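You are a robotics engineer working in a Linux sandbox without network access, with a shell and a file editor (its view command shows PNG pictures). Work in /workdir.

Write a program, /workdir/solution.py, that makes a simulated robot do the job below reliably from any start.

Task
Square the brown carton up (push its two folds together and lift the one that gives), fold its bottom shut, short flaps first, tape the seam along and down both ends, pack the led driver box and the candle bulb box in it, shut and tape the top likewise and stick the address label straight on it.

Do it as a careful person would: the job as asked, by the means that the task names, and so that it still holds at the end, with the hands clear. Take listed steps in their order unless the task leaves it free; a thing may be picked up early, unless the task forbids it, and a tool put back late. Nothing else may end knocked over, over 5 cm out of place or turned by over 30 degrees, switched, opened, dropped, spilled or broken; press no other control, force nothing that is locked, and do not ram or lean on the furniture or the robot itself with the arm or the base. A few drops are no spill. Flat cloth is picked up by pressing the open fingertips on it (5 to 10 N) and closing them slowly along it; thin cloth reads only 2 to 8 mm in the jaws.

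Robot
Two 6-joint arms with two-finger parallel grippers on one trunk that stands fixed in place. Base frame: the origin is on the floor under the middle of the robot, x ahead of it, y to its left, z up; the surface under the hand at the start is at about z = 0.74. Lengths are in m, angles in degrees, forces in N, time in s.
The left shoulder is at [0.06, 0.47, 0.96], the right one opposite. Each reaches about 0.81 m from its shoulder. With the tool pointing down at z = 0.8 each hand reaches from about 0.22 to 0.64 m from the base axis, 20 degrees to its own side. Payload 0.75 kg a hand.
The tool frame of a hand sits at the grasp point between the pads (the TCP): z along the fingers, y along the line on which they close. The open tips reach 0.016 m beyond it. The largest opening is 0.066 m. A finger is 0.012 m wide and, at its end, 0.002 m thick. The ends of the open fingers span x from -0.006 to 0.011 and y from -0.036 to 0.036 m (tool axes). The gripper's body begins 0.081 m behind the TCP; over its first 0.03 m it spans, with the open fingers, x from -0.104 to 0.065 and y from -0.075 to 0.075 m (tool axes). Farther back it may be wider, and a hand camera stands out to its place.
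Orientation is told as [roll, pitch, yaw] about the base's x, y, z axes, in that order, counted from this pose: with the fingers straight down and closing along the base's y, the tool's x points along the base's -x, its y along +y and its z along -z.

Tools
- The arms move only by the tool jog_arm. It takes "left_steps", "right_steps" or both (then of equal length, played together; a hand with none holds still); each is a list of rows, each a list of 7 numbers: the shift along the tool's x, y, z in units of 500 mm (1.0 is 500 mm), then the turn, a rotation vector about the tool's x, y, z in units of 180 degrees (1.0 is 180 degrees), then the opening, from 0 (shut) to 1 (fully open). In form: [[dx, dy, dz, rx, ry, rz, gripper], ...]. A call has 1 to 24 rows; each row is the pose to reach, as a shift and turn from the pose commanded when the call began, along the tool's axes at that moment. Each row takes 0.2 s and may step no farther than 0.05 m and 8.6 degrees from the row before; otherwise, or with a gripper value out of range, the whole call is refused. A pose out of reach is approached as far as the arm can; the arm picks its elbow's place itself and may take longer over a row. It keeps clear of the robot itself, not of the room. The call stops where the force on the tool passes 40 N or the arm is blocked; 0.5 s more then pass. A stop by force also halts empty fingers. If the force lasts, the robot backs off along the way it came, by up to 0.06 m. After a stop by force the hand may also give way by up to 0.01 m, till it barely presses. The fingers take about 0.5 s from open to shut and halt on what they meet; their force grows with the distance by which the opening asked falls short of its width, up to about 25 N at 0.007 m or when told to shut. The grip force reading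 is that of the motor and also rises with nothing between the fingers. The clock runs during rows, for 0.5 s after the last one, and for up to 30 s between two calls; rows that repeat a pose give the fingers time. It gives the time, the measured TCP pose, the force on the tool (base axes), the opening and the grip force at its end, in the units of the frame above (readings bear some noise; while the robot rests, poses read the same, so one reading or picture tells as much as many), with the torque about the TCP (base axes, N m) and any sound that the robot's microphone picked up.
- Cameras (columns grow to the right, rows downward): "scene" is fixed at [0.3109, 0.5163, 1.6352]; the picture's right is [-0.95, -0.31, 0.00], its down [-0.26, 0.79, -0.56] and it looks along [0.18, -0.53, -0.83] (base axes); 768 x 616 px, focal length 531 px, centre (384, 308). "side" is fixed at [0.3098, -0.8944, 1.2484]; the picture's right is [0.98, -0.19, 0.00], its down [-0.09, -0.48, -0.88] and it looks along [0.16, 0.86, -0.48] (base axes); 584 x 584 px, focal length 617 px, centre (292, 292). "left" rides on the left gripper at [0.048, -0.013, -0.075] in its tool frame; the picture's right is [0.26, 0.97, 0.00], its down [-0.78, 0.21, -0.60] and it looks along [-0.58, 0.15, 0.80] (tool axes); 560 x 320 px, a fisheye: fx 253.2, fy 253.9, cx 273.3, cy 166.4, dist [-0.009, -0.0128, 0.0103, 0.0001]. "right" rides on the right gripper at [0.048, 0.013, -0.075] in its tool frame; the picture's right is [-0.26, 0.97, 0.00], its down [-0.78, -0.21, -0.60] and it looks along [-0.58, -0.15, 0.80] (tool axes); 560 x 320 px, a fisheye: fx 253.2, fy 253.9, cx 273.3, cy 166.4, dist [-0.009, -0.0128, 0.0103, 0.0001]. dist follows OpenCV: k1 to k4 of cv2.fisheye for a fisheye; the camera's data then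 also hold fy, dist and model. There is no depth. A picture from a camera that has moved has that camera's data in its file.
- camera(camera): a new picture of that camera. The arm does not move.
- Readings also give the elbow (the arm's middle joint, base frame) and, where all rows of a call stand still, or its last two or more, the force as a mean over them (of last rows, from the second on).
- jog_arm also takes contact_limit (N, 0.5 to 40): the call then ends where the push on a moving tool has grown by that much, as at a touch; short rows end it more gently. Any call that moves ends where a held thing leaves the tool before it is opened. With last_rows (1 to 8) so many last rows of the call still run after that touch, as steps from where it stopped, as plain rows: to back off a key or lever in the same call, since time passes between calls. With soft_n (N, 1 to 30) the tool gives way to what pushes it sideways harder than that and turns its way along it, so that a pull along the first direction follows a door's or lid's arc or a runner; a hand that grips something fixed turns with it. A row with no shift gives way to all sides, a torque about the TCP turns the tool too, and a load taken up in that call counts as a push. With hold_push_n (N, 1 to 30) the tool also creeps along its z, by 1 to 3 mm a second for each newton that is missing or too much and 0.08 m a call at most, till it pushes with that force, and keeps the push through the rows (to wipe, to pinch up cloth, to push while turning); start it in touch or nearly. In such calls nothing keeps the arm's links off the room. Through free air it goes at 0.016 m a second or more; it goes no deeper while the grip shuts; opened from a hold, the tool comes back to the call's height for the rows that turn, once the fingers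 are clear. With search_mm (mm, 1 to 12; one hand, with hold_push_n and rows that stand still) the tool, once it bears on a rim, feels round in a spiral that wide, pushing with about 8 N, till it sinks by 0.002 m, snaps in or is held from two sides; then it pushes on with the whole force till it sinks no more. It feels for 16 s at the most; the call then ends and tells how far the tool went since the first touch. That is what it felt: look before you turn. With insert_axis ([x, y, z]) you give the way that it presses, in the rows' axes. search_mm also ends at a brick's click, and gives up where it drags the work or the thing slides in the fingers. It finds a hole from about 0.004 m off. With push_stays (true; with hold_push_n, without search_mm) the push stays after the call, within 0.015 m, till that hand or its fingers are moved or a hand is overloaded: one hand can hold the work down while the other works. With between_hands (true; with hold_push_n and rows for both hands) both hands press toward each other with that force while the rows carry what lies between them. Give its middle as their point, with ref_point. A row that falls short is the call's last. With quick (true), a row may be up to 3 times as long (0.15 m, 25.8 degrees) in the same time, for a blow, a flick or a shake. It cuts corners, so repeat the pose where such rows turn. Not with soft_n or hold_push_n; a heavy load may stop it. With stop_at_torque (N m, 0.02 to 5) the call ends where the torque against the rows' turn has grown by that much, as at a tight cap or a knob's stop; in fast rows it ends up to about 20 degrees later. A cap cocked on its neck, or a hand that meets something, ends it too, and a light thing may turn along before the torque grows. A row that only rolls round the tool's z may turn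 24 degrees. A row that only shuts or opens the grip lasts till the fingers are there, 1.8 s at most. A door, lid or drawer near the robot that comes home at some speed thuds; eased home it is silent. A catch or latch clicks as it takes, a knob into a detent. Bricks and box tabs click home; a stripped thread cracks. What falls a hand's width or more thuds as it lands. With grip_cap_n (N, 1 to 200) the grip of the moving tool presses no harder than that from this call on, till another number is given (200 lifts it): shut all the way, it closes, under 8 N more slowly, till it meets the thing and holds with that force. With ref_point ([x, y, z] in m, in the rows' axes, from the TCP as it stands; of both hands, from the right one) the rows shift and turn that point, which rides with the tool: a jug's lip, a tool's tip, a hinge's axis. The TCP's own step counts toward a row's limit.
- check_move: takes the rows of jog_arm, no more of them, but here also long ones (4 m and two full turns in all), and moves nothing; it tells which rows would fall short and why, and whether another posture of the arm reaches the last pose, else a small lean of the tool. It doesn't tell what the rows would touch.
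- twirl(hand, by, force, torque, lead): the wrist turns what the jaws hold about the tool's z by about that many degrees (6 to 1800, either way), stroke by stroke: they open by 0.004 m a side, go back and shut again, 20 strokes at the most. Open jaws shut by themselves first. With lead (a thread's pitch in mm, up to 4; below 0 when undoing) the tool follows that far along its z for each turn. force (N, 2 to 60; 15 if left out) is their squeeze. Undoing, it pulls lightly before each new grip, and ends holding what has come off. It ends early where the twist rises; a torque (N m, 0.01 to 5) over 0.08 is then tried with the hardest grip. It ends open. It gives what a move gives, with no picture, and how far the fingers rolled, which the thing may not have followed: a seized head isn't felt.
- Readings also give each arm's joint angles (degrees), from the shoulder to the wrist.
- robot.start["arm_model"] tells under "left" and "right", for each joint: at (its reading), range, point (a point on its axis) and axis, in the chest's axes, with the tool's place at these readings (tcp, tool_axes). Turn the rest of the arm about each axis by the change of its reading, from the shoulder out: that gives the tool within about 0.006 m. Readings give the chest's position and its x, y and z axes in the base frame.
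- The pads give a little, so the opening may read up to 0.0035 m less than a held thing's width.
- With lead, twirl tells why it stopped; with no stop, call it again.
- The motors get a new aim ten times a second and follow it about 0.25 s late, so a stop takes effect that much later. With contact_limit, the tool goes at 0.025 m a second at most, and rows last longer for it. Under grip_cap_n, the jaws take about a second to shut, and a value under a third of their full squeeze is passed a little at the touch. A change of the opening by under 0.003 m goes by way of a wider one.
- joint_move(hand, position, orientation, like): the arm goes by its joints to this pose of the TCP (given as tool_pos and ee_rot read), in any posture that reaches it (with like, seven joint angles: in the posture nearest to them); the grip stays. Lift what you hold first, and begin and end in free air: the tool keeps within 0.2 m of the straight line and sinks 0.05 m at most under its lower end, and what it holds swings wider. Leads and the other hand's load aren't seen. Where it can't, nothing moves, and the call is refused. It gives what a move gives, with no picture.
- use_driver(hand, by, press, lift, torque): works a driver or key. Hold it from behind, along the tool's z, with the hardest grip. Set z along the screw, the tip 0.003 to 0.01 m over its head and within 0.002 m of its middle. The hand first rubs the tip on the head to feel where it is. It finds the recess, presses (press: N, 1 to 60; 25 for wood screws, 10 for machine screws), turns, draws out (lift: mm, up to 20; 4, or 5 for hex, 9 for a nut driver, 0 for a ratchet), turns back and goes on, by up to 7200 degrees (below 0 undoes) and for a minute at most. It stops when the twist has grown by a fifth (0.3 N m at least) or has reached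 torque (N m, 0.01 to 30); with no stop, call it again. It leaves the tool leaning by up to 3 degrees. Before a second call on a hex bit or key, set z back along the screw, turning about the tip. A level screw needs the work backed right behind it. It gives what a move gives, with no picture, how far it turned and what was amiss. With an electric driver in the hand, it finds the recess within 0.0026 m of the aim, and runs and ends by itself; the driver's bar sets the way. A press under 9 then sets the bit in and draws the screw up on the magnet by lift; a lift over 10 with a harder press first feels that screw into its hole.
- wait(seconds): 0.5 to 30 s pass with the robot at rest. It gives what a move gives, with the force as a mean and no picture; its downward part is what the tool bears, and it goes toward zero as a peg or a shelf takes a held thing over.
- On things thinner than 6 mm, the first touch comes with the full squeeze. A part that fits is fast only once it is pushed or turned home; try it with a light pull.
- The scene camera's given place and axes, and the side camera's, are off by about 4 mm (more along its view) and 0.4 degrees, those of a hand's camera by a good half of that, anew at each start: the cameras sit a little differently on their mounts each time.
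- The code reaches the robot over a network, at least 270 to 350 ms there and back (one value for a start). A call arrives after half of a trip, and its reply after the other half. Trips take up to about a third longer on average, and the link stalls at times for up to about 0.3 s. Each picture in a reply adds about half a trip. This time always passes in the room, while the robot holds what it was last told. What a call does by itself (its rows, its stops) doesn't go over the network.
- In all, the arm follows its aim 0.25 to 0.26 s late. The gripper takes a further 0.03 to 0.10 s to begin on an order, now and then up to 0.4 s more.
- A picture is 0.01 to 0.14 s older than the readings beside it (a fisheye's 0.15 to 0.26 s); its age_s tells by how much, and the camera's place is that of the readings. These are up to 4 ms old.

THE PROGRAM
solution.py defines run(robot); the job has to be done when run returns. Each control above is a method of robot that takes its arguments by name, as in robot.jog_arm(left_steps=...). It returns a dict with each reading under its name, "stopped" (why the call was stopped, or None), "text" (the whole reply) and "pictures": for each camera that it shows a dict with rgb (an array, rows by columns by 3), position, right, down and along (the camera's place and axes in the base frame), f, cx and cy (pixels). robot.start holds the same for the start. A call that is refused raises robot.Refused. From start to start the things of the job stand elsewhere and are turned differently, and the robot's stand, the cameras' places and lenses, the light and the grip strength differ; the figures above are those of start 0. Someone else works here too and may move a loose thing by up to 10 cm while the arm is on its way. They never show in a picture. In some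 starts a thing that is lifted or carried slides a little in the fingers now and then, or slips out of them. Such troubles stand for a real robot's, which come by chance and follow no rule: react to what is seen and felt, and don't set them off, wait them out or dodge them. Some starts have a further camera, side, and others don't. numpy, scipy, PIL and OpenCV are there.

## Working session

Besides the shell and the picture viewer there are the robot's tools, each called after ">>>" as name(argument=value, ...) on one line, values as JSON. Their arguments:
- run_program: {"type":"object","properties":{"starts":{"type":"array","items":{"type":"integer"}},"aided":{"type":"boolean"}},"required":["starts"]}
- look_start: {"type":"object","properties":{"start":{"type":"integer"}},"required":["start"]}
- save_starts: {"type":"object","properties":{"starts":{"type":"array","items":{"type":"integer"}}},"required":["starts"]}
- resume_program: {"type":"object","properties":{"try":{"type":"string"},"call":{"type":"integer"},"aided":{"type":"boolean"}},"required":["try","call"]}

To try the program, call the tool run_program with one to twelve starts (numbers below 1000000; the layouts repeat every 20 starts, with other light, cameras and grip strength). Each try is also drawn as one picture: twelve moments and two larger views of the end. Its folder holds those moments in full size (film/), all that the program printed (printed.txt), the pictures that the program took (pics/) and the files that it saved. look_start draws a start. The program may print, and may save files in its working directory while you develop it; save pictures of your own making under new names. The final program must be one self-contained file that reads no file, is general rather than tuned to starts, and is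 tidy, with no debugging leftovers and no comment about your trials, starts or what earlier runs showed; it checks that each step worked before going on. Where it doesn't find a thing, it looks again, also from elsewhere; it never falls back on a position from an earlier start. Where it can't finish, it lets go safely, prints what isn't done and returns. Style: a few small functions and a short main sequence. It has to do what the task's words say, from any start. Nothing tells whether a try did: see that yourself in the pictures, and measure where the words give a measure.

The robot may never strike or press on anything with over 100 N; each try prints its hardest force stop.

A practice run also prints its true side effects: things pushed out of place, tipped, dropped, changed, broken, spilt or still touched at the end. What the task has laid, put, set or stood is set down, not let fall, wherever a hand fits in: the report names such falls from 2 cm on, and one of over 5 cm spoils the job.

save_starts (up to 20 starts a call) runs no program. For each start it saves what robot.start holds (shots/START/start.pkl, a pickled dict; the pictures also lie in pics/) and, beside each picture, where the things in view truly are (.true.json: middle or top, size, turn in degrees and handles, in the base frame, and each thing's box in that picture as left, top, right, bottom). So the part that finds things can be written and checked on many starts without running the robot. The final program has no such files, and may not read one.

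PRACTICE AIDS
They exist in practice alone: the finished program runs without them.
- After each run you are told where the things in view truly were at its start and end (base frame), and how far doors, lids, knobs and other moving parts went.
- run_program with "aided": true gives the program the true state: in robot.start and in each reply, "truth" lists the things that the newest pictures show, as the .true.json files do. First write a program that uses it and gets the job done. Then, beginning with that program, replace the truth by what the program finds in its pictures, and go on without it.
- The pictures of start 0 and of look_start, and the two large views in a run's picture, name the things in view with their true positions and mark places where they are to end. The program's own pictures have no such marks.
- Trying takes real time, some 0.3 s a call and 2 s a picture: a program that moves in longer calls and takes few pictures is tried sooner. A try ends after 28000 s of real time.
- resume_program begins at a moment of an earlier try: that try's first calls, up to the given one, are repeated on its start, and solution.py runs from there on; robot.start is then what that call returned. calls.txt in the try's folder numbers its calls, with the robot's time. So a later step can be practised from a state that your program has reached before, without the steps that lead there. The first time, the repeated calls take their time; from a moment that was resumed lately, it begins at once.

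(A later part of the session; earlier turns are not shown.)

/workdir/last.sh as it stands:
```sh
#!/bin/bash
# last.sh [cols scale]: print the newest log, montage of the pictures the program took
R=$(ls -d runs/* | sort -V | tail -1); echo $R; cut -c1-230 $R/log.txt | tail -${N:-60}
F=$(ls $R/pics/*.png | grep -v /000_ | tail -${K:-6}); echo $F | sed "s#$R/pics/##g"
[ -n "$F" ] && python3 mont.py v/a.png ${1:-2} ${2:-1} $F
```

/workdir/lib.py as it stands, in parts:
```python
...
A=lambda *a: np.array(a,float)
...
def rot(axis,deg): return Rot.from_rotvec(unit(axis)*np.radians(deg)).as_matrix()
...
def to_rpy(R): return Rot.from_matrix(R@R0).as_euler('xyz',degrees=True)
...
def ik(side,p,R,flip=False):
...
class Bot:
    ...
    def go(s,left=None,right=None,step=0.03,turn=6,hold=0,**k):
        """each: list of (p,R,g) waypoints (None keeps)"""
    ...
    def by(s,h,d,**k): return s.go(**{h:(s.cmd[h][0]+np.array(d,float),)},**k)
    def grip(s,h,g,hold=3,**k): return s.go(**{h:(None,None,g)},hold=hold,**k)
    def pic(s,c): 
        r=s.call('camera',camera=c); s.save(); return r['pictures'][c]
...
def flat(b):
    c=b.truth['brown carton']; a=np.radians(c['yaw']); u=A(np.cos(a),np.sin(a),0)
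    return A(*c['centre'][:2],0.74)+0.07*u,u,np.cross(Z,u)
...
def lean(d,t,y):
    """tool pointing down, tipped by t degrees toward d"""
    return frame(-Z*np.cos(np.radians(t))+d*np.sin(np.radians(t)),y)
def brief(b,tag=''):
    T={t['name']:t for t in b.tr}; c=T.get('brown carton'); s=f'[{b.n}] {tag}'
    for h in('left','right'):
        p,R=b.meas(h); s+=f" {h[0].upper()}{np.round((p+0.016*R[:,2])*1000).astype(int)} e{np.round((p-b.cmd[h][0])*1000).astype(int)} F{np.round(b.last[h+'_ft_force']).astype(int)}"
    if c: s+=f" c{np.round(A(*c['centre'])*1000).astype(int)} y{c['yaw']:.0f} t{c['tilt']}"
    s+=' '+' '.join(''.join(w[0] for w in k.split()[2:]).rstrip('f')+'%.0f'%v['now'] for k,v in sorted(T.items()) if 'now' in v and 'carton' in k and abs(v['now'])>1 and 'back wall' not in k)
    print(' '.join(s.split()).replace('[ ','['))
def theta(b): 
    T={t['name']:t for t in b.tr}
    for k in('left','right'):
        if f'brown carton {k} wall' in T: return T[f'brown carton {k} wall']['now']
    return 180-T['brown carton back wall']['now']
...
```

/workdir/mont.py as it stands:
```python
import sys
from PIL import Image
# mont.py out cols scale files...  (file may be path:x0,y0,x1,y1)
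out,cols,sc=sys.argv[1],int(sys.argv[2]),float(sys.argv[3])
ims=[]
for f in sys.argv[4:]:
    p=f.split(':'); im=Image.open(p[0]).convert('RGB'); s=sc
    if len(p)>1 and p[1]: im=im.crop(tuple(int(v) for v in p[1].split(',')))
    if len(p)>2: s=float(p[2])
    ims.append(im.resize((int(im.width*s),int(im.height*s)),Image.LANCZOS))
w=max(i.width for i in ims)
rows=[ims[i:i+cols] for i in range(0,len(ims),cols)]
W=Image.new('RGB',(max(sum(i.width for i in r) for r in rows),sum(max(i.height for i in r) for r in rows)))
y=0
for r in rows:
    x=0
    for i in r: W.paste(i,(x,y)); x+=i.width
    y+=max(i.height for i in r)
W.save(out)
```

```bash
cd /workdir && cat > exp.py <<'E'
def main(robot):
    b=Bot(robot,'/workdir/runs/027_start10/state_57.pkl')
    o,u,v=flat(b); th=np.radians(theta(b)); Fo=o+0.03*u+0.0037*Z+0.14*(u*np.cos(th)+Z*np.sin(th))
    b.go(left=[(b.cmd['left'][0]-0.03*u,),(b.cmd['left'][0]-0.09*u+0.15*Z,)])
    R=lean(-u,76,Z)
    if R[0,0]>0: R=R@rot(Z,180)
    print(to_rpy(R),R[:,0],ik('right',Fo,R))
    b.go(right=(Fo-0.06*R[:,2]+0.05*Z,R,1)); b.go(right=(Fo-0.04*R[:,2],)); b.go(right=(Fo+0.025*R[:,2],),step=0.015); brief(b,'in')
    b.grip('right',0.3); b.grip('right',0.0,hold=4); brief(b,'pinched'); print(b.last['right_grip_width'])
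    P=b.cmd['right'][0]; R1=lean(-u,90,Z); R1=R1 if R1[0,0]<0 else R1@rot(Z,180)
    P1=A(0.42,-0.06,0.74+0.16)
    b.go(right=(P1,R1),step=0.02,turn=4); brief(b,'lifted')
    R2=rot(u,-90)@R1
    print('bottom ->',rot(u,-90)@-v,R2[:,0])
    b.go(right=(P1,R2),turn=6); brief(b,'rolled'); b.pic('side')
    b.go(right=(P1-0.04*Z,),step=0.01); brief(b,'down')
    for g in (0.15,0.3,0.5,0.75,1): b.grip('right',g,hold=2); brief(b,f'g{g}')
    b.by('right',0.08*u); brief(b); b.pic('side')
E
python3 dry.py v | grep -v '^\[[0-9]*\] '
```

```text
[76. -0.  1.] [-0.9998 -0.0175 -0.    ] [ 25.2453  45.9143 100.3507 102.5535  65.0097 -56.036 ]
0.0659
bottom -> [-0.  0.  1.] [-0. -0.  1.]
 ok
```

```bash
cd /workdir && sed -i 's/if R\[0,0\]>0/if R[0,0]<0/; s/R1 if R1\[0,0\]<0/R1 if R1[0,0]>0/' exp.py && python3 dry.py v | grep -v '^\[[0-9]*\] '
```

```text
[ -76.    0. -179.] [0.9998 0.0175 0.    ] [ 25.2453  45.9143 100.3507 102.5535  65.0097 123.964 ]
  <module>
    try: exec(src,globals()); main(Fake()); err='ok'
                              ~~~~^^^^^^^^
  File "<string>", line 8, in main
  File "/workdir/lib.py", line 130, in go
    return s.rows(out,**k)
           ~~~~~~^^^^^^^^^
  File "/workdir/lib.py", line 107, in rows
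    if q is None or (q<LO-1).any() or (q>HI+1).any(): raise ValueError(f'out of reach {h} {p} {q}')
                                                      ^^^^^^^^^^^^^^^^^^^^^^^^^^^^^^^^^^^^^^^^^^^^^
ValueError: out of reach right [ 0.4421 -0.1523  0.8629] [  20.8958   30.868   110.1606   90.852    53.5141 -182.9027]
```

>>> resume_program(try="027_start10", call=57, aided=true)

```text
start 10: the program ran to its end; ended at 105 s after 1 calls; force stops 0; side effects: none; picture: runs/029_start10/film.png
truly, at the start (base frame, m): brown carton middle [0.378, 0.083, 0.742], turned 9.0 degrees; led driver box middle [0.314, -0.302, 0.76], turned 55.0 degrees; brown carton inside top [0.385, 0.039, 0.813], turned 9.0 degrees; candle bulb box middle [0.453, -0.313, 0.76], turned 69.0 degrees; address label middle [0.622, -0.304, 0.815], turned -84.0 degrees; brown carton left bottom flap middle [0.362, -0.003, 0.748], turned to 0.0 degrees (shut 90.0, open 0.0); brown carton left wall middle [0.348, 0.078, 0.748], turned to 2.0 degrees (shut 90.0, open 0.0); brown carton front bottom flap middle [0.392, -0.002, 0.742], turned to 0.0 degrees (shut 90.0, open 0.0); brown carton left top flap middle [0.335, 0.16, 0.748], turned to 0.0 degrees (shut 90.0, open 0.0); brown carton front top flap middle [0.364, 0.168, 0.742], turned to 0.0 degrees (shut 90.0, open 0.0); label feeder middle [0.648, -0.301, 0.777], turned -84.0 degrees; brown carton back wall middle [0.516, 0.106, 0.751], turned to 178.0 degrees (shut 90.0, open 0.0); brown carton back bottom flap middle [0.53, 0.021, 0.751], turned to 0.0 degrees (shut 90.0, open 0.0); brown carton back top flap middle [0.502, 0.191, 0.751], turned to 0.0 degrees (shut 90.0, open 0.0); brown carton right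 bottom flap middle [0.559, 0.03, 0.744], turned to -0.0 degrees (shut 90.0, open 0.0); brown carton right top flap middle [0.532, 0.192, 0.744], turned to -0.0 degrees (shut 90.0, open 0.0)
truly, at the end (base frame, m): brown carton middle [0.436, 0.116, 0.742], turned -89.0 degrees; led driver box middle [0.314, -0.302, 0.76], turned 55.0 degrees; brown carton inside top [0.391, 0.115, 0.813], turned -89.0 degrees; candle bulb box middle [0.453, -0.313, 0.76], turned 69.0 degrees; address label middle [0.622, -0.304, 0.815], turned -84.0 degrees; brown carton right wall middle [0.439, -0.041, 0.784], turned to 37.1 degrees (shut 90.0, open 0.0); brown carton right bottom flap middle [0.357, -0.042, 0.784], turned to -0.0 degrees (shut 90.0, open 0.0); brown carton right top flap middle [0.522, -0.039, 0.784], turned to -0.0 degrees (shut 90.0, open 0.0); brown carton back wall middle [0.438, 0.005, 0.83], turned to 142.9 degrees (shut 90.0, open 0.0); brown carton back bottom flap middle [0.352, 0.003, 0.83], turned to 0.2 degrees (shut 90.0, open 0.0); brown carton back top flap middle [0.524, 0.007, 0.83], turned to 0.5 degrees (shut 90.0, open 0.0); brown carton left wall middle [0.435, 0.162, 0.787], turned to 37.1 degrees (shut 90.0, open 0.0); brown carton left top flap middle [0.517, 0.163, 0.787], turned to 0.0 degrees (shut 90.0, open 0.0); brown carton left bottom flap middle [0.352, 0.16, 0.787], turned to 0.0 degrees (shut 90.0, open 0.0); label feeder middle [0.648, -0.301, 0.777], turned -84.0 degrees; brown carton front bottom flap middle [0.349, 0.114, 0.742], turned to 0.7 degrees (shut 90.0, open 0.0)
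truly, parts that move: brown carton left bottom flap turns from 90 (shut) to 0 (open) degrees: 0 at the start, 0 to 0 on the way, 0 at the end; brown carton left wall turns from 90 (shut) to 0 (open) degrees: 2 at the start, 2 to 93.1 on the way, 37.1 at the end; brown carton front bottom flap turns from 90 (shut) to 0 (open) degrees: 0 at the start, 0 to 0.7 on the way, 0.7 at the end; brown carton left top flap turns from 90 (shut) to 0 (open) degrees: 0 at the start, 0 to 0 on the way, 0 at the end; brown carton front top flap turns from 90 (shut) to 0 (open) degrees: 0 at the start, 0 to 0.1 on the way, 0.1 at the end; brown carton back wall turns from 90 (shut) to 0 (open) degrees: 178 at the start, 86.9 to 178 on the way, 142.9 at the end; brown carton back bottom flap turns from 90 (shut) to 0 (open) degrees: 0 at the start, 0 to 0.2 on the way, 0.2 at the end; brown carton back top flap turns from 90 (shut) to 0 (open) degrees: 0 at the start, 0 to 0.5 on the way, 0.5 at the end
```

```bash
cd /workdir && K=2 ./last.sh 2 0.9 2>/dev/null
```

```text
runs/029_start10
[ -76.    0. -179.] [0.9998 0.0175 0.    ] [ 25.2453  45.9143 100.3507 102.5535  65.0097 123.964 ]
Traceback (most recent call last):
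  File "solution.py", line 6, in run
    exec(open('/workdir/exp.py').read(),globals()); main(robot)
                                                    ~~~~^^^^^^^
  File "<string>", line 8, in main
  File "/workdir/lib.py", line 130, in go
    return s.rows(out,**k)
           ~~~~~~^^^^^^^^^
  File "/workdir/lib.py", line 107, in rows
    if q is None or (q<LO-1).any() or (q>HI+1).any(): raise ValueError(f'out of reach {h} {p} {q}')
                                                      ^^^^^^^^^^^^^^^^^^^^^^^^^^^^^^^^^^^^^^^^^^^^^
ValueError: out of reach right [ 0.4421 -0.1523  0.8629] [  20.8958   30.868   110.1606   90.852    53.5141 -182.9027]
```

```bash
cd /workdir && sed -i "s/b.go(right=(Fo-0.06\*R\[:,2\]+0.05\*Z,R,1));/b.by('right',0.1*Z); jgo(b,right=ik('right',Fo-0.06*R[:,2]+0.1*Z,R));/" exp.py && python3 dry.py v | grep -v '^\[[0-9]*\] '
```

```text
[ -76.    0. -179.] [0.9998 0.0175 0.    ] [ 25.2453  45.9143 100.3507 102.5535  65.0097 123.964 ]
0.0659
bottom -> [-0.  0.  1.] [ 0.  0. -1.]
 line 30, in <module>
    try: exec(src,globals()); main(Fake()); err='ok'
                              ~~~~^^^^^^^^
  File "<string>", line 15, in main
  File "/workdir/lib.py", line 130, in go
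    return s.rows(out,**k)
           ~~~~~~^^^^^^^^^
  File "/workdir/lib.py", line 107, in rows
    if q is None or (q<LO-1).any() or (q>HI+1).any(): raise ValueError(f'out of reach {h} {p} {q}')
                                                      ^^^^^^^^^^^^^^^^^^^^^^^^^^^^^^^^^^^^^^^^^^^^^
ValueError: out of reach right [ 0.42 -0.06  0.9 ] [ 30.0558  41.9084 102.3469 114.2719  73.5182 176.177 ]
```

```bash
cd /workdir && ls && cat lib.py && cat exp.py && cat dry.py && cat solution.py
```

```text
__pycache__
an1.py
an2.py
an2g.py
an3.py
an4.py
an5.py
cal1.py
cal2.py
crop3d.py
dry.py
exp.py
last.sh
lib.py
mont.py
pics
runs
shots
solution.py
start0
tab.py
v
vis.py
import numpy as np, time, os, sys, pickle, json
from scipy.spatial.transform import Rotation as Rot
from scipy.optimize import least_squares
np.set_printoptions(precision=4,suppress=True,linewidth=170)
R0=np.diag([-1.,1,-1])
A=lambda *a: np.array(a,float)
def unit(v): v=np.asarray(v,float); return v/np.linalg.norm(v)
def rot(axis,deg): return Rot.from_rotvec(unit(axis)*np.radians(deg)).as_matrix()
X,Y,Z=np.eye(3)
def rpy(r,p,y): return Rot.from_euler('xyz',[r,p,y],degrees=True).as_matrix()@R0
def to_rpy(R): return Rot.from_matrix(R@R0).as_euler('xyz',degrees=True)
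def frame(z,y):
    z=unit(z); y=np.asarray(y,float); y=unit(y-z*(y@z)); return np.c_[np.cross(y,z),y,z]
def fk(side,q):
    """q: 6 joint angles deg"""
    s=1 if side=='right' else -1
    q=np.radians(q)
    R=Rot.from_rotvec(Z*q[0]*s).as_matrix(); p=A(0.06,-0.47*s,0.96); pts=[p]
    R=R@Rot.from_rotvec(Y*q[1]).as_matrix(); p=p+R@A(0.05955,0,0.3); pts.append(p)
    R=R@Rot.from_rotvec(Y*(q[2]-np.pi/2)).as_matrix(); p=p+R@A(0.3,0,0); pts.append(p)
    R=R@Rot.from_rotvec(X*q[3]*s).as_matrix()@Rot.from_rotvec(Y*q[4]).as_matrix()@Rot.from_rotvec(X*q[5]*s).as_matrix()
    p=p+R@A(0.1997,0,0)
    return p,R@np.array([[0,0,1],[0,1,0],[-1,0,0.]]),pts
LO=A(-175,-104,2,-175,-105,-175); HI=A(175,70,178,175,126,175)
def ik(side,p,R,flip=False):
    s=1 if side=='right' else -1
    w=p-0.1997*R[:,2]-A(0.06,-0.47*s,0.96)
    q0=np.arctan2(w[1],w[0]); r=np.hypot(w[0],w[1]); d=np.linalg.norm(w)
    a=np.hypot(.05955,.3); b=.3
    if d>a+b: return None
    e1=np.arctan2(w[2],r)+np.arccos(np.clip((a*a+d*d-b*b)/(2*a*d),-1,1))
    q1=np.arctan2(.3,.05955)-e1
    e2=np.arctan2(w[2]-a*np.sin(e1),r-a*np.cos(e1))
    q2=-e2-q1+np.pi/2
    Rf=Rot.from_rotvec(Z*q0).as_matrix()@Rot.from_rotvec(Y*(-e2)).as_matrix()
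    M=Rf.T@R@np.array([[0,0,1],[0,1,0],[-1,0,0.]]).T
    e=Rot.from_matrix(M).as_euler('XYX',degrees=True)
    if flip: e=A(e[0]+180,-e[1],e[2]+180); e=(e+180)%360-180
    return A(np.degrees(q0)*s,np.degrees(q1),np.degrees(q2),e[0]*s,e[1],e[2]*s)

def ik_near(side,p,R,q):
    c=[ik(side,p,R,f) for f in (False,True)]
    if c[0] is None: return None
    c=[q+(x-q+180)%360-180 for x in c]
    return min(c,key=lambda x:np.abs(x-q).sum())
def play(side,q):
    a=0.306*np.cos(np.radians(78.8-q[1])); b=0.3*np.cos(np.radians(q[1]+q[2]-90))
    return A(0,0.25+3.4*a+0.9*b,0.48,0,-0.06,0),A(0.17,0.25+1.4*a+1.0*b,0.58,0.25,0.3,0.24)
KQ=A(80,200,200,44,54,13.6)
OFFS={10:{'left':A(0.1,0.2,-0.8,-1.0,2.0,-3.4),'right':A(0.6,0.5,-0.3,-2.4,0.2,-0.5)},
      11:{'left':A(1.6,0.1,-0.2,-3.4,-0.7,2.6),'right':A(-0.9,0.2,-0.3,2.2,1.1,0.4)}}
class Bot:
    def __init__(s,robot,state=None,offs=None):
        sys.stdout=open('log.txt','w',buffering=1)
        s.r=robot; s.last=robot.start; s.truth={}; s.n=0; s.mem={}
        s.note(robot.start)
        if state:
            s.__dict__.update(pickle.load(open(state,'rb'))); s.note(robot.start)
        else:
            s.dq=offs or {h:np.zeros(6) for h in ('left','right')}; s.sent={}; s.cmd={}; s.qd={}; s.dir={}; s.open={}
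            for h in ('left','right'): s.sync(h); s.open[h]=1.0
    def sync(s,h):
        s.sent[h]=s.read(h); s.cmd[h]=s.meas(h); s.qd[h]=s.q(h); s.dir[h]=np.zeros(6); s.mem['F'+h]=np.zeros(3)
    def force(s,h): return s.mem.get('F'+h,np.zeros(3))
    def save(s):
        pickle.dump({k:v for k,v in s.__dict__.items() if k not in('r',)},open(f'state_{s.n}.pkl','wb'))
    def note(s,r):
        if 'left_tool_pos' in r: s.last={k:v for k,v in r.items() if k!='pictures'}
        s.tr=r.get('truth',[])
        for t in s.tr: s.truth[t['name']]=t
    def call(s,name,**k):
        r=getattr(s.r,name)(**k); s.n+=1; s.note(r)
        if r.get('stopped'): print('  STOPPED',s.n,name,r['stopped'][:130])
        for l in r['text'].split('\n'):
            if not l.startswith(('time','left_','right_','chest','taken','stops so far','stopped in','left joints allow','right joints allow')) and name!='check_move': print('  >>',s.n,l)
        return r
    def read(s,h): return np.array(s.last[h+'_tool_pos']),rpy(*s.last[h+'_ee_rot'])
    def q(s,h):
        j=np.delete(np.array(s.last[h+'_joint angles']),2); q=ik_near(h,*s.read(h),j)
        return (j if q is None else np.clip(q,j-0.05,j+0.05))+s.dq[h]
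    def meas(s,h): return fk(h,s.q(h))[:2]
    def show(s,tag='',hs='lr'):
        for h in ('left','right'):
            if h[0] not in hs: continue
            p,R=s.meas(h); c,Rc=s.cmd[h]
            print(f"[{s.n}] {tag} {h[0]} p",np.round(p,4),'err',np.round((p-c)*1000,1),np.round(np.degrees(Rot.from_matrix(R@Rc.T).as_rotvec()),1),'F',s.last[h+'_ft_force'],'w',s.last[h+'_grip_width'],'g',s.last[h+'_gripper_force'])
    def aim(s,h,q,F=None):
        s.dir[h]=np.clip(s.dir[h]+(q-s.qd[h])/0.15,-1,1); s.qd[h]=q
        b,d=play(h,q); qc=q-s.dq[h]-b+d*s.dir[h]
        for f,off in s.mem.get('load_'+h,[])+([] if F is None else [(F,s.mem.get('at_'+h,0.016*Z))]): qc=qc+np.degrees(jac(h,q,off)[:3].T@f/KQ)
        return qc,fk(h,qc)[:2]
    def jm(s,h,p,R,flip=False):
        q=ik(h,np.array(p,float),R,flip); qc,(pc,Rc)=s.aim(h,q)
        r=s.call('joint_move',hand=h,position=[float(v) for v in pc],orientation=[float(v) for v in to_rpy(Rc)],like=[float(v) for v in np.insert(qc,2,0)])
        s.cmd[h]=(np.array(p,float),R); s.sent[h]=(pc,Rc)
        if r['stopped']: s.sync(h)
        s.save(); return r
    def rows(s,paths,**k):
        n=len(next(iter(paths.values())))
        for i in range(0,n,24):
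            args={}
            for h,P in paths.items():
                p0,Ra=s.sent[h]; rows=[]
                for p,R,g,*F in P[i:i+24]:
                    F=F[0] if F else s.force(h); s.mem['F'+h]=F
                    q=ik_near(h,p,R,s.qd[h])
                    if q is None or (q<LO-1).any() or (q>HI+1).any(): raise ValueError(f'out of reach {h} {p} {q}')
                    qc,(pc,Rc)=s.aim(h,q,F)
                    rows.append([*map(float,Ra.T@(pc-p0)/0.5),*map(float,Rot.from_matrix(Ra.T@Rc).as_rotvec()/np.pi),float(g)])
                args[h+'_steps']=rows; s.sent[h]=(pc,Rc); s.cmd[h]=(p,R); s.open[h]=g
            r=s.call('jog_arm',**args,**k)
            if r['stopped'] or 'out of reach' in r['text']:
                for h in paths: s.sync(h)
            s.save()
            if r['stopped']: break
        return r
    def go(s,left=None,right=None,step=0.03,turn=6,hold=0,**k):
        """each: list of (p,R,g) waypoints (None keeps)"""
        W={h:(w if isinstance(w,list) else [w]) for h,w in (('left',left),('right',right)) if w is not None}
        cur={h:(*s.cmd[h],s.open[h],s.force(h)) for h in W}; out={h:[] for h in W}
        for i in range(len(next(iter(W.values())))):
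            nx={h:tuple(c if v is None else v for v,c in zip((tuple(W[h][i])+(None,None,None))[:4],cur[h])) for h in W}
            rv={h:Rot.from_matrix(nx[h][1]@cur[h][1].T).as_rotvec() for h in W}
            n=max(1,*[int(np.ceil(max(np.linalg.norm(nx[h][0]-cur[h][0])/step,np.degrees(np.linalg.norm(rv[h]))/turn,np.linalg.norm(nx[h][3]-cur[h][3])/2.5)-1e-6)) for h in W])
            for h in W:
                for j in range(1,n+1):
                    t=j/n; out[h].append((cur[h][0]+(nx[h][0]-cur[h][0])*t,Rot.from_rotvec(rv[h]*t).as_matrix()@cur[h][1],cur[h][2]+(nx[h][2]-cur[h][2])*t,cur[h][3]+(nx[h][3]-cur[h][3])*t))
            cur=nx
        for h in W: out[h]+=[out[h][-1]]*hold
        return s.rows(out,**k)
    def by(s,h,d,**k): return s.go(**{h:(s.cmd[h][0]+np.array(d,float),)},**k)
    def grip(s,h,g,hold=3,**k): return s.go(**{h:(None,None,g)},hold=hold,**k)
    def pic(s,c): 
        r=s.call('camera',camera=c); s.save(); return r['pictures'][c]
    def carton(s,tag=''):
        T={t['name']:t for t in s.r_truth()}
        c=T.get('brown carton')
        print('   ',tag,'carton',c and (c['centre'],c['yaw'],c['tilt']),' '.join(''.join(w[0] for w in k.split()[2:]).rstrip('f')+'=%.0f'%v['now'] for k,v in sorted(T.items()) if 'now' in v and 'carton' in k))
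    def r_truth(s): return s.tr

tip=lambda p,R:np.array(p,float)-0.016*R[:,2]
def flat(b):
    c=b.truth['brown carton']; a=np.radians(c['yaw']); u=A(np.cos(a),np.sin(a),0)
    return A(*c['centre'][:2],0.74)+0.07*u,u,np.cross(Z,u)
def cr(a,b): return a[0]*b[1]-a[1]*b[0]
def push_path(o,u,r,f,ang,c=0.112):
    """r,f in carton axes; returns contact points and final centre"""
    pts=[]; o=o.copy(); th=0; n=max(1,int(abs(ang)/3)); B=np.c_[u,np.cross(Z,u),Z]
    for i in range(n+1):
        Rm=rot(Z,ang*i/n)@B; pts.append((o+Rm@r,Rm@f,o.copy()))
        o=o+Rm@f*(c*c/cr(r,f))*np.radians(ang/n)
    return pts
def drag(b,o,goal):
    R=down('left',[o,goal],-20)
    b.go(left=(tip(o+0.05*Z,R),R,0)); b.go(left=(tip(o+0.007*Z,R),),step=0.015)
    b.go(left=(tip(goal+0.007*Z,R),),step=0.015); b.show('drag','l')
    b.go(left=b.meas('left')); b.by('left',0.05*Z)
def arrange(b,goal,gy):
    b.jm('left',tip(flat(b)[0]+0.1*Z,rpy(0,0,-20)),rpy(0,0,-20))
    for it in range(6):
        o,u,v=flat(b); dy=(gy-b.truth['brown carton']['yaw']+180)%360-180
        print('flat',o,dy)
        if abs(dy)<3: break
        a=np.clip(dy,-55,55); best=None
        for s in (1,-1):
            r=A(s*0.145,-s*np.sign(a)*0.121,0); f=A(0,s*np.sign(a),0)
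            P=push_path(o,u,r,f,a); mid=(P[0][2]+P[-1][2])/2
            sh=A(0.43,0.2,0.74)-mid if abs(a)>10 else 0*Z
            xs=[(p-f*0.02+sh)[0] for p,f,_ in P]; dx=max(0.27-min(xs),0)-max(max(xs)-0.64,0); sh=sh+dx*X; cost=abs(dx)
            if best is None or cost<best[0]: best=(cost,r,f,sh)
        _,r,f,sh=best
        if np.linalg.norm(sh)>0.02:
            drag(b,o,o+sh); o,u,v=flat(b); print('  dragged',o)
        P=push_path(o,u,r,f,a); off=0.008
        p0=P[0][0]-P[0][1]*0.03; R=down('left',p0,-20)
        b.go(left=[(tip(p0+0.05*Z,R),R,0),(tip(p0+0.004*Z,R),)])
        b.go(left=[(tip(p-f*off+0.004*Z,down('left',p,-20)),down('left',p,-20)) for p,f,_ in P],step=0.015); b.show('push','l')
        print('  expect',P[-1][2]); b.go(left=[(b.cmd['left'][0]-P[-1][1]*0.01,),(b.cmd['left'][0]-P[-1][1]*0.01+0.05*Z,)])
    drag(b,o,goal); print('final',flat(b))

def down(h,pts,yaw=0,reach=0.575):
    sh=A(.06,.47 if h=='left' else -.47,.96); pts=np.atleast_2d(pts)
    far=pts[np.argmax(np.linalg.norm(pts-sh,axis=1))]; d=unit((far-sh)*[1,1,0])
    for t in np.arange(0,61,1.0):
        R=rot(np.cross(d,Z),t)@rpy(0,0,yaw)
        if np.linalg.norm(pts-0.216*R[:,2]-sh,axis=1).max()<reach: break
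    return R
def look(p,target,up=Z):
    """tool pose whose hand camera at about p looks at target"""
    a=unit(target-p); y=unit(np.cross(up,a)); 
    R=frame(a,y)
    return R
def gun(b,tag=''):
    g=[t for t in b.tr if 'tape' in t['name']]
    for t in g: print('   ',tag,{k:v for k,v in t.items() if k not in('box',)})
def campose(b,h):
    p,R=b.meas(h); s=1 if h=='left' else -1
    M=np.c_[[0.2588*s,0.9659,0],[-0.776,0.208*s,-0.596],[-0.576,0.154*s,0.803]]
    U,_,V=np.linalg.svd(M); M=U@V
    return p+R@A(0.048,-0.0127*s,-0.075),R@M
def handlook(h,c,target,roll=0):
    """tool pose with the hand camera at c, seeing target a little above the fingers"""
    a=unit(target-c); y=unit(np.cross(Z,a)); R=frame(a,y); R=rot(a,roll)@R
    R=R@rot(Y,20)
    return c-R@A(0.048,0,-0.075),R
def snap(b,c,tag=''):
    p=b.pic(c); d={k:v for k,v in p.items()}
    if c in('left','right'):
        P,R=campose(b,c); d.update(position=P,right=R[:,0],down=R[:,1],along=R[:,2])
    d['truth']=b.tr; d['hands']={h:b.meas(h) for h in('left','right')}
    pickle.dump(d,open(f'snap_{b.n}.pkl','wb')); return d
def viewpose(h,target,back,dist,yaw=0):
    """tool pose whose camera sees target from direction back"""
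    s=1 if h=='left' else -1
    a=unit(A(-0.35,0.1*s,0.93)); best=None
    for r in range(0,360,10):
        M=frame(-back,rot(Z,r)@Y+1e-3*Z); T=frame(a,Y); R=M@T.T
        p=target+unit(back)*dist-R@A(0.048,-0.0127*s,-0.075); q=ik(h,p,R)
        if q is None or (q<LO).any() or (q>HI).any(): continue
        c=abs(q[3])+abs(q[5])*0.5+abs((r-yaw+180)%360-180)
        if best is None or c<best[0]: best=(c,p,R)
    return best[1:]
ROLLER=A(0.141,-0.050,0)
def gunframe(t,al):
    a=np.radians(al); gx=-t*np.cos(a)-Z*np.sin(a); gy=-t*np.sin(a)+Z*np.cos(a)
    return np.c_[gx,gy,np.cross(gx,gy)]
def guntool(b,head,G):
    R=G@b.mem['G'].T; return head-G@ROLLER-R@b.mem['c'],R
def gunfix(b,tag=''):
    """gun in the tool frame from the truth, assuming it only pivots about the closing axis"""
    g=[t for t in b.tr if 'tape gun' in t['name']]
    if not g: print('no gun'); return
    g=g[0]; p,R=b.meas('right'); c=R.T@(A(*g['centre'])-p); h=R.T@(A(*g['handles'][0])-p); d=c-h
    ang=np.degrees(np.arctan2(-d[0],d[2])); pry=np.degrees(np.arcsin(d[1]/np.linalg.norm(d)))-10.8
    G=rot(Y,-ang)@np.c_[Z,Y,-X]
    print('   ',tag,'gun pivot %.1f pry %.1f'%(ang,pry),'tcp in gun',G.T@-c,'roller',p+R@(c+G@rot(Z,pry)@ROLLER))
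    return G,c
def names(b): print([t['name'] for t in b.tr if not any(w in t['name'] for w in('carton','box','plug','lead','label'))])
def jgo(b,step=0.035,turn=7,**Q):
    """joint-space move through rows"""
    n=1
    while True:
        P={h:[fk(h,b.qd[h]+(q-b.qd[h])*i/n)[:2] for i in range(n+1)] for h,q in Q.items()}
        if all(np.linalg.norm(a[0]-c[0])<step and np.degrees(Rot.from_matrix(a[1].T@c[1]).magnitude())<turn for p in P.values() for a,c in zip(p,p[1:])) and all(np.abs(q-b.qd[h]).max()/n<9 for h,q in Q.items()): break
        n+=1
    r=b.rows({h:[(p,R,b.open[h]) for p,R in v[1:]] for h,v in P.items()})
    for h,q in Q.items():
        if np.abs(b.q(h)-q).max()>15: print('POSTURE',h,b.q(h).round(),q.round())
    return r
def lean(d,t,y):
    """tool pointing down, tipped by t degrees toward d"""
    return frame(-Z*np.cos(np.radians(t))+d*np.sin(np.radians(t)),y)
def brief(b,tag=''):
    T={t['name']:t for t in b.tr}; c=T.get('brown carton'); s=f'[{b.n}] {tag}'
    for h in('left','right'):
        p,R=b.meas(h); s+=f" {h[0].upper()}{np.round((p+0.016*R[:,2])*1000).astype(int)} e{np.round((p-b.cmd[h][0])*1000).astype(int)} F{np.round(b.last[h+'_ft_force']).astype(int)}"
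    if c: s+=f" c{np.round(A(*c['centre'])*1000).astype(int)} y{c['yaw']:.0f} t{c['tilt']}"
    s+=' '+' '.join(''.join(w[0] for w in k.split()[2:]).rstrip('f')+'%.0f'%v['now'] for k,v in sorted(T.items()) if 'now' in v and 'carton' in k and abs(v['now'])>1 and 'back wall' not in k)
    print(' '.join(s.split()).replace('[ ','['))
def theta(b): 
    T={t['name']:t for t in b.tr}
    for k in('left','right'):
        if f'brown carton {k} wall' in T: return T[f'brown carton {k} wall']['now']
    return 180-T['brown carton back wall']['now']
def jac(h,q,off=np.zeros(3)):
    p,R,_=fk(h,q); J=np.zeros((6,6))
    for i in range(6):
        d=np.zeros(6); d[i]=0.01; p2,R2,_=fk(h,q+d)
        J[:3,i]=(p2+R2@off-p-R@off)/np.radians(0.01); J[3:,i]=Rot.from_matrix(R2@R.T).as_rotvec()/np.radians(0.01)
    return J
def main(robot):
    b=Bot(robot,'/workdir/runs/027_start10/state_57.pkl')
    o,u,v=flat(b); th=np.radians(theta(b)); Fo=o+0.03*u+0.0037*Z+0.14*(u*np.cos(th)+Z*np.sin(th))
    b.go(left=[(b.cmd['left'][0]-0.03*u,),(b.cmd['left'][0]-0.09*u+0.15*Z,)])
    R=lean(-u,76,Z)
    if R[0,0]<0: R=R@rot(Z,180)
    print(to_rpy(R),R[:,0],ik('right',Fo,R))
    b.by('right',0.1*Z); jgo(b,right=ik('right',Fo-0.06*R[:,2]+0.1*Z,R)); b.go(right=(Fo-0.04*R[:,2],)); b.go(right=(Fo+0.025*R[:,2],),step=0.015); brief(b,'in')
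    b.grip('right',0.3); b.grip('right',0.0,hold=4); brief(b,'pinched'); print(b.last['right_grip_width'])
    P=b.cmd['right'][0]; R1=lean(-u,90,Z); R1=R1 if R1[0,0]>0 else R1@rot(Z,180)
    P1=A(0.42,-0.06,0.74+0.16)
    b.go(right=(P1,R1),step=0.02,turn=4); brief(b,'lifted')
    R2=rot(u,-90)@R1
    print('bottom ->',rot(u,-90)@-v,R2[:,0])
    b.go(right=(P1,R2),turn=6); brief(b,'rolled'); b.pic('side')
    b.go(right=(P1-0.04*Z,),step=0.01); brief(b,'down')
    for g in (0.15,0.3,0.5,0.75,1): b.grip('right',g,hold=2); brief(b,f'g{g}')
    b.by('right',0.08*u); brief(b); b.pic('side')
"""run exp.py against ideal kinematics to catch planning errors"""
import re,tempfile,traceback
from lib import *
import lib
src=open('/workdir/exp.py').read(); m=re.search(r"'(/workdir/runs/[^']*pkl)'",src)
class Fake:
    class Refused(Exception): pass
    def __init__(s):
        if m: st=pickle.load(open(m.group(1),'rb')); s.start=dict(st['last'])
        else: s.start=pickle.load(open('/workdir/shots/10/start.pkl','rb')); s.start['truth']=json.load(open('/workdir/shots/10/pics/000_scene.true.json'))['things']
        s.st=dict(s.start); s.sent=dict(st['sent']) if m else {h:(np.array(s.st[h+'_tool_pos']),rpy(*s.st[h+'_ee_rot'])) for h in('left','right')}
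        if m: s.st['truth']=list(st['truth'].values())
    def out(s,**k): return dict(s.st,stopped=None,text='time',**k)
    def put(s,h,p,R,like=None):
        q=ik_near(h,p,R,np.delete(s.st[h+'_joint angles'] if like is None else like,2)); s.sent[h]=(p,R)
        if q is None: print('DRY: unreachable',h,p); return
        s.st[h+'_tool_pos']=list(p); s.st[h+'_ee_rot']=list(to_rpy(R)); s.st[h+'_joint angles']=list(np.insert(q,2,0))
    def jog_arm(s,**k):
        for h in('left','right'):
            p0,R0_=s.sent[h]; last=(p0,R0_)
            for r in k.get(h+'_steps',[]):
                p,R=p0+R0_@A(*r[:3])*.5,R0_@Rot.from_rotvec(A(*r[3:6])*np.pi).as_matrix()
                if np.linalg.norm(p-last[0])>0.05 or np.degrees(Rot.from_matrix(R.T@last[1]).magnitude())>8.6: print('DRY: row too long',h,np.linalg.norm(p-last[0]),np.degrees(Rot.from_matrix(R.T@last[1]).magnitude()))
                s.put(h,p,R); last=(p,R)
        return s.out()
    def joint_move(s,hand,position,orientation,like): s.put(hand,A(*position),rpy(*orientation),like); return s.out()
    def wait(s,seconds): return s.out()
    def camera(s,camera): return s.out(pictures={camera:{'rgb':0}})
os.chdir(tempfile.mkdtemp()); so=sys.stdout
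try: exec(src,globals()); main(Fake()); err='ok'
except Exception: err=traceback.format_exc()[-600:]
sys.stdout=so; L=open('log.txt').read().split('\n')
print('\n'.join(l[:200] for l in L if len(sys.argv)>1 or l.startswith(('DRY','POSTURE','HIT'))),err)
import sys; sys.path.insert(0,'/workdir')
from lib import *
import traceback
def run(robot):
    try:
        exec(open('/workdir/exp.py').read(),globals()); main(robot)
    except Exception: print(traceback.format_exc()[-700:])
```

View /workdir/start0/pics/000_scene.png

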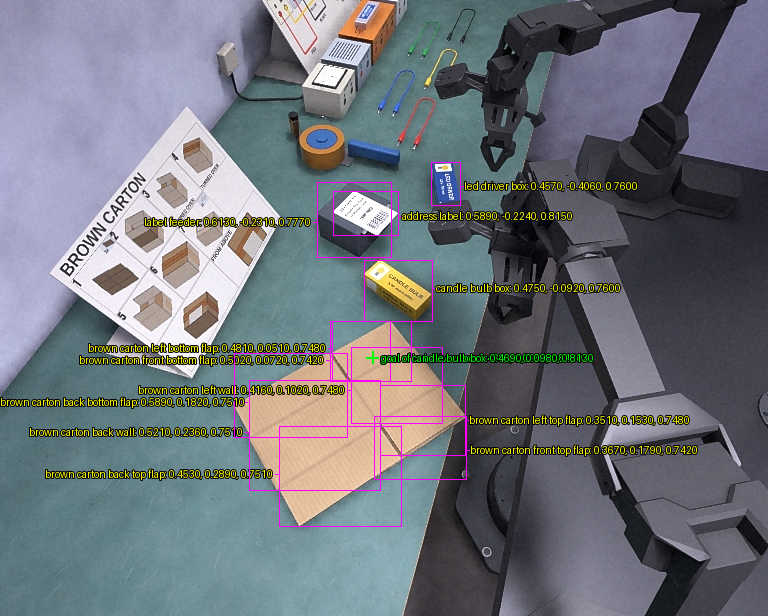

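```bash
cd /workdir && python3 -c "
import json
d=json.load(open('shots/10/pics/000_scene.true.json'))
for t in d['things']: print({k:v for k,v in t.items() if k!='box'})
print([k for k in d if k!='things'])
"; cat last.sh; ls runs
```

```text
{'name': 'brown carton', 'centre': [0.378, 0.083, 0.742], 'size': [0.2, 0.101, 0.004], 'yaw': 9.0, 'tilt': 0, 'foot_top_z': [0.74, 0.743]}
{'name': 'led driver box', 'centre': [0.314, -0.302, 0.76], 'size': [0.135, 0.05, 0.04], 'yaw': 55.0, 'tilt': 0, 'foot_top_z': [0.74, 0.78]}
{'name': 'brown carton inside', 'top': [0.385, 0.039, 0.813], 'size': [0.188, 0.128], 'yaw': 9.0}
{'name': 'candle bulb box', 'centre': [0.453, -0.313, 0.76], 'size': [0.135, 0.05, 0.04], 'yaw': 69.0, 'tilt': 0, 'foot_top_z': [0.74, 0.78]}
{'name': 'address label', 'centre': [0.622, -0.304, 0.815], 'size': [0.076, 0.114, 0.0], 'yaw': -84.0, 'tilt': 0, 'foot_top_z': [0.814, 0.816]}
{'name': 'brown carton left bottom flap', 'centre': [0.362, -0.003, 0.748], 'handles': [[0.388, -0.026, 0.749]], 'moves': 'turns', 'axis': [0.99, 0.16, 0.03], 'pivot': [0.356, 0.032, 0.748], 'now': 0.0, 'shut_open': [90.0, 0.0]}
{'name': 'brown carton left wall', 'centre': [0.348, 0.078, 0.748], 'moves': 'turns', 'axis': [0.16, -0.99, 0.0], 'pivot': [0.417, 0.09, 0.749], 'now': 2.0, 'shut_open': [90.0, 0.0]}
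{'name': 'brown carton front bottom flap', 'centre': [0.392, -0.002, 0.742], 'handles': [[0.365, -0.034, 0.742]], 'moves': 'turns', 'axis': [-0.99, -0.16, 0.0], 'pivot': [0.386, 0.033, 0.742], 'now': 0.0, 'shut_open': [90.0, 0.0]}
{'name': 'brown carton left top flap', 'centre': [0.335, 0.16, 0.748], 'handles': [[0.33, 0.186, 0.748]], 'moves': 'turns', 'axis': [-0.99, -0.16, -0.03], 'pivot': [0.341, 0.124, 0.748], 'now': 0.0, 'shut_open': [90.0, 0.0]}
{'name': 'brown carton front top flap', 'centre': [0.364, 0.168, 0.742], 'handles': [[0.359, 0.195, 0.742]], 'moves': 'turns', 'axis': [0.99, 0.16, 0.0], 'pivot': [0.37, 0.133, 0.742], 'now': 0.0, 'shut_open': [90.0, 0.0]}
{'name': 'label feeder', 'centre': [0.648, -0.301, 0.777], 'size': [0.12, 0.118, 0.075], 'yaw': -84.0, 'tilt': 0, 'foot_top_z': [0.74, 0.815]}
{'name': 'brown carton back wall', 'centre': [0.516, 0.106, 0.751], 'moves': 'turns', 'axis': [0.16, -0.99, 0.0], 'pivot': [0.615, 0.123, 0.749], 'now': 178.0, 'shut_open': [90.0, 0.0]}
{'name': 'brown carton back bottom flap', 'centre': [0.53, 0.021, 0.751], 'handles': [[0.567, -0.001, 0.751]], 'moves': 'turns', 'axis': [0.99, 0.16, 0.0], 'pivot': [0.524, 0.056, 0.751], 'now': 0.0, 'shut_open': [90.0, 0.0]}
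{'name': 'brown carton back top flap', 'centre': [0.502, 0.191, 0.751], 'handles': [[0.497, 0.218, 0.751]], 'moves': 'turns', 'axis': [-0.99, -0.16, 0.0], 'pivot': [0.508, 0.156, 0.751], 'now': 0.0, 'shut_open': [90.0, 0.0]}
{'name': 'brown carton right bottom flap', 'centre': [0.559, 0.03, 0.744], 'handles': [[0.542, -0.001, 0.743]], 'moves': 'turns', 'axis': [-0.99, -0.16, -0.03], 'pivot': [0.553, 0.065, 0.744], 'now': -0.0, 'shut_open': [90.0, 0.0]}
{'name': 'brown carton right top flap', 'centre': [0.532, 0.192, 0.744], 'handles': [[0.528, 0.219, 0.744]], 'moves': 'turns', 'axis': [0.99, 0.16, 0.03], 'pivot': [0.538, 0.157, 0.744], 'now': -0.0, 'shut_open': [90.0, 0.0]}
['time_s']
#!/bin/bash
# last.sh [cols scale]: print the newest log, montage of the pictures the program took
R=$(ls -d runs/* | sort -V | tail -1); echo $R; cut -c1-230 $R/log.txt | tail -${N:-60}
F=$(ls $R/pics/*.png | grep -v /000_ | tail -${K:-6}); echo $F | sed "s#$R/pics/##g"
[ -n "$F" ] && python3 mont.py v/a.png ${1:-2} ${2:-1} $F
002_start4
003_start11
004_start12
005_start12
005_start4
006_start10
006_start11
007_start10
008_start10
009_start10
010_start10
011_start10
012_start10
013_start10
014_start10
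015_start10
016_start10
017_start10
018_start10
019_start10
020_start10
021_start10
022_start10
023_start10
024_start10
025_start10
026_start10
027_start10
028_start10
029_start10
```

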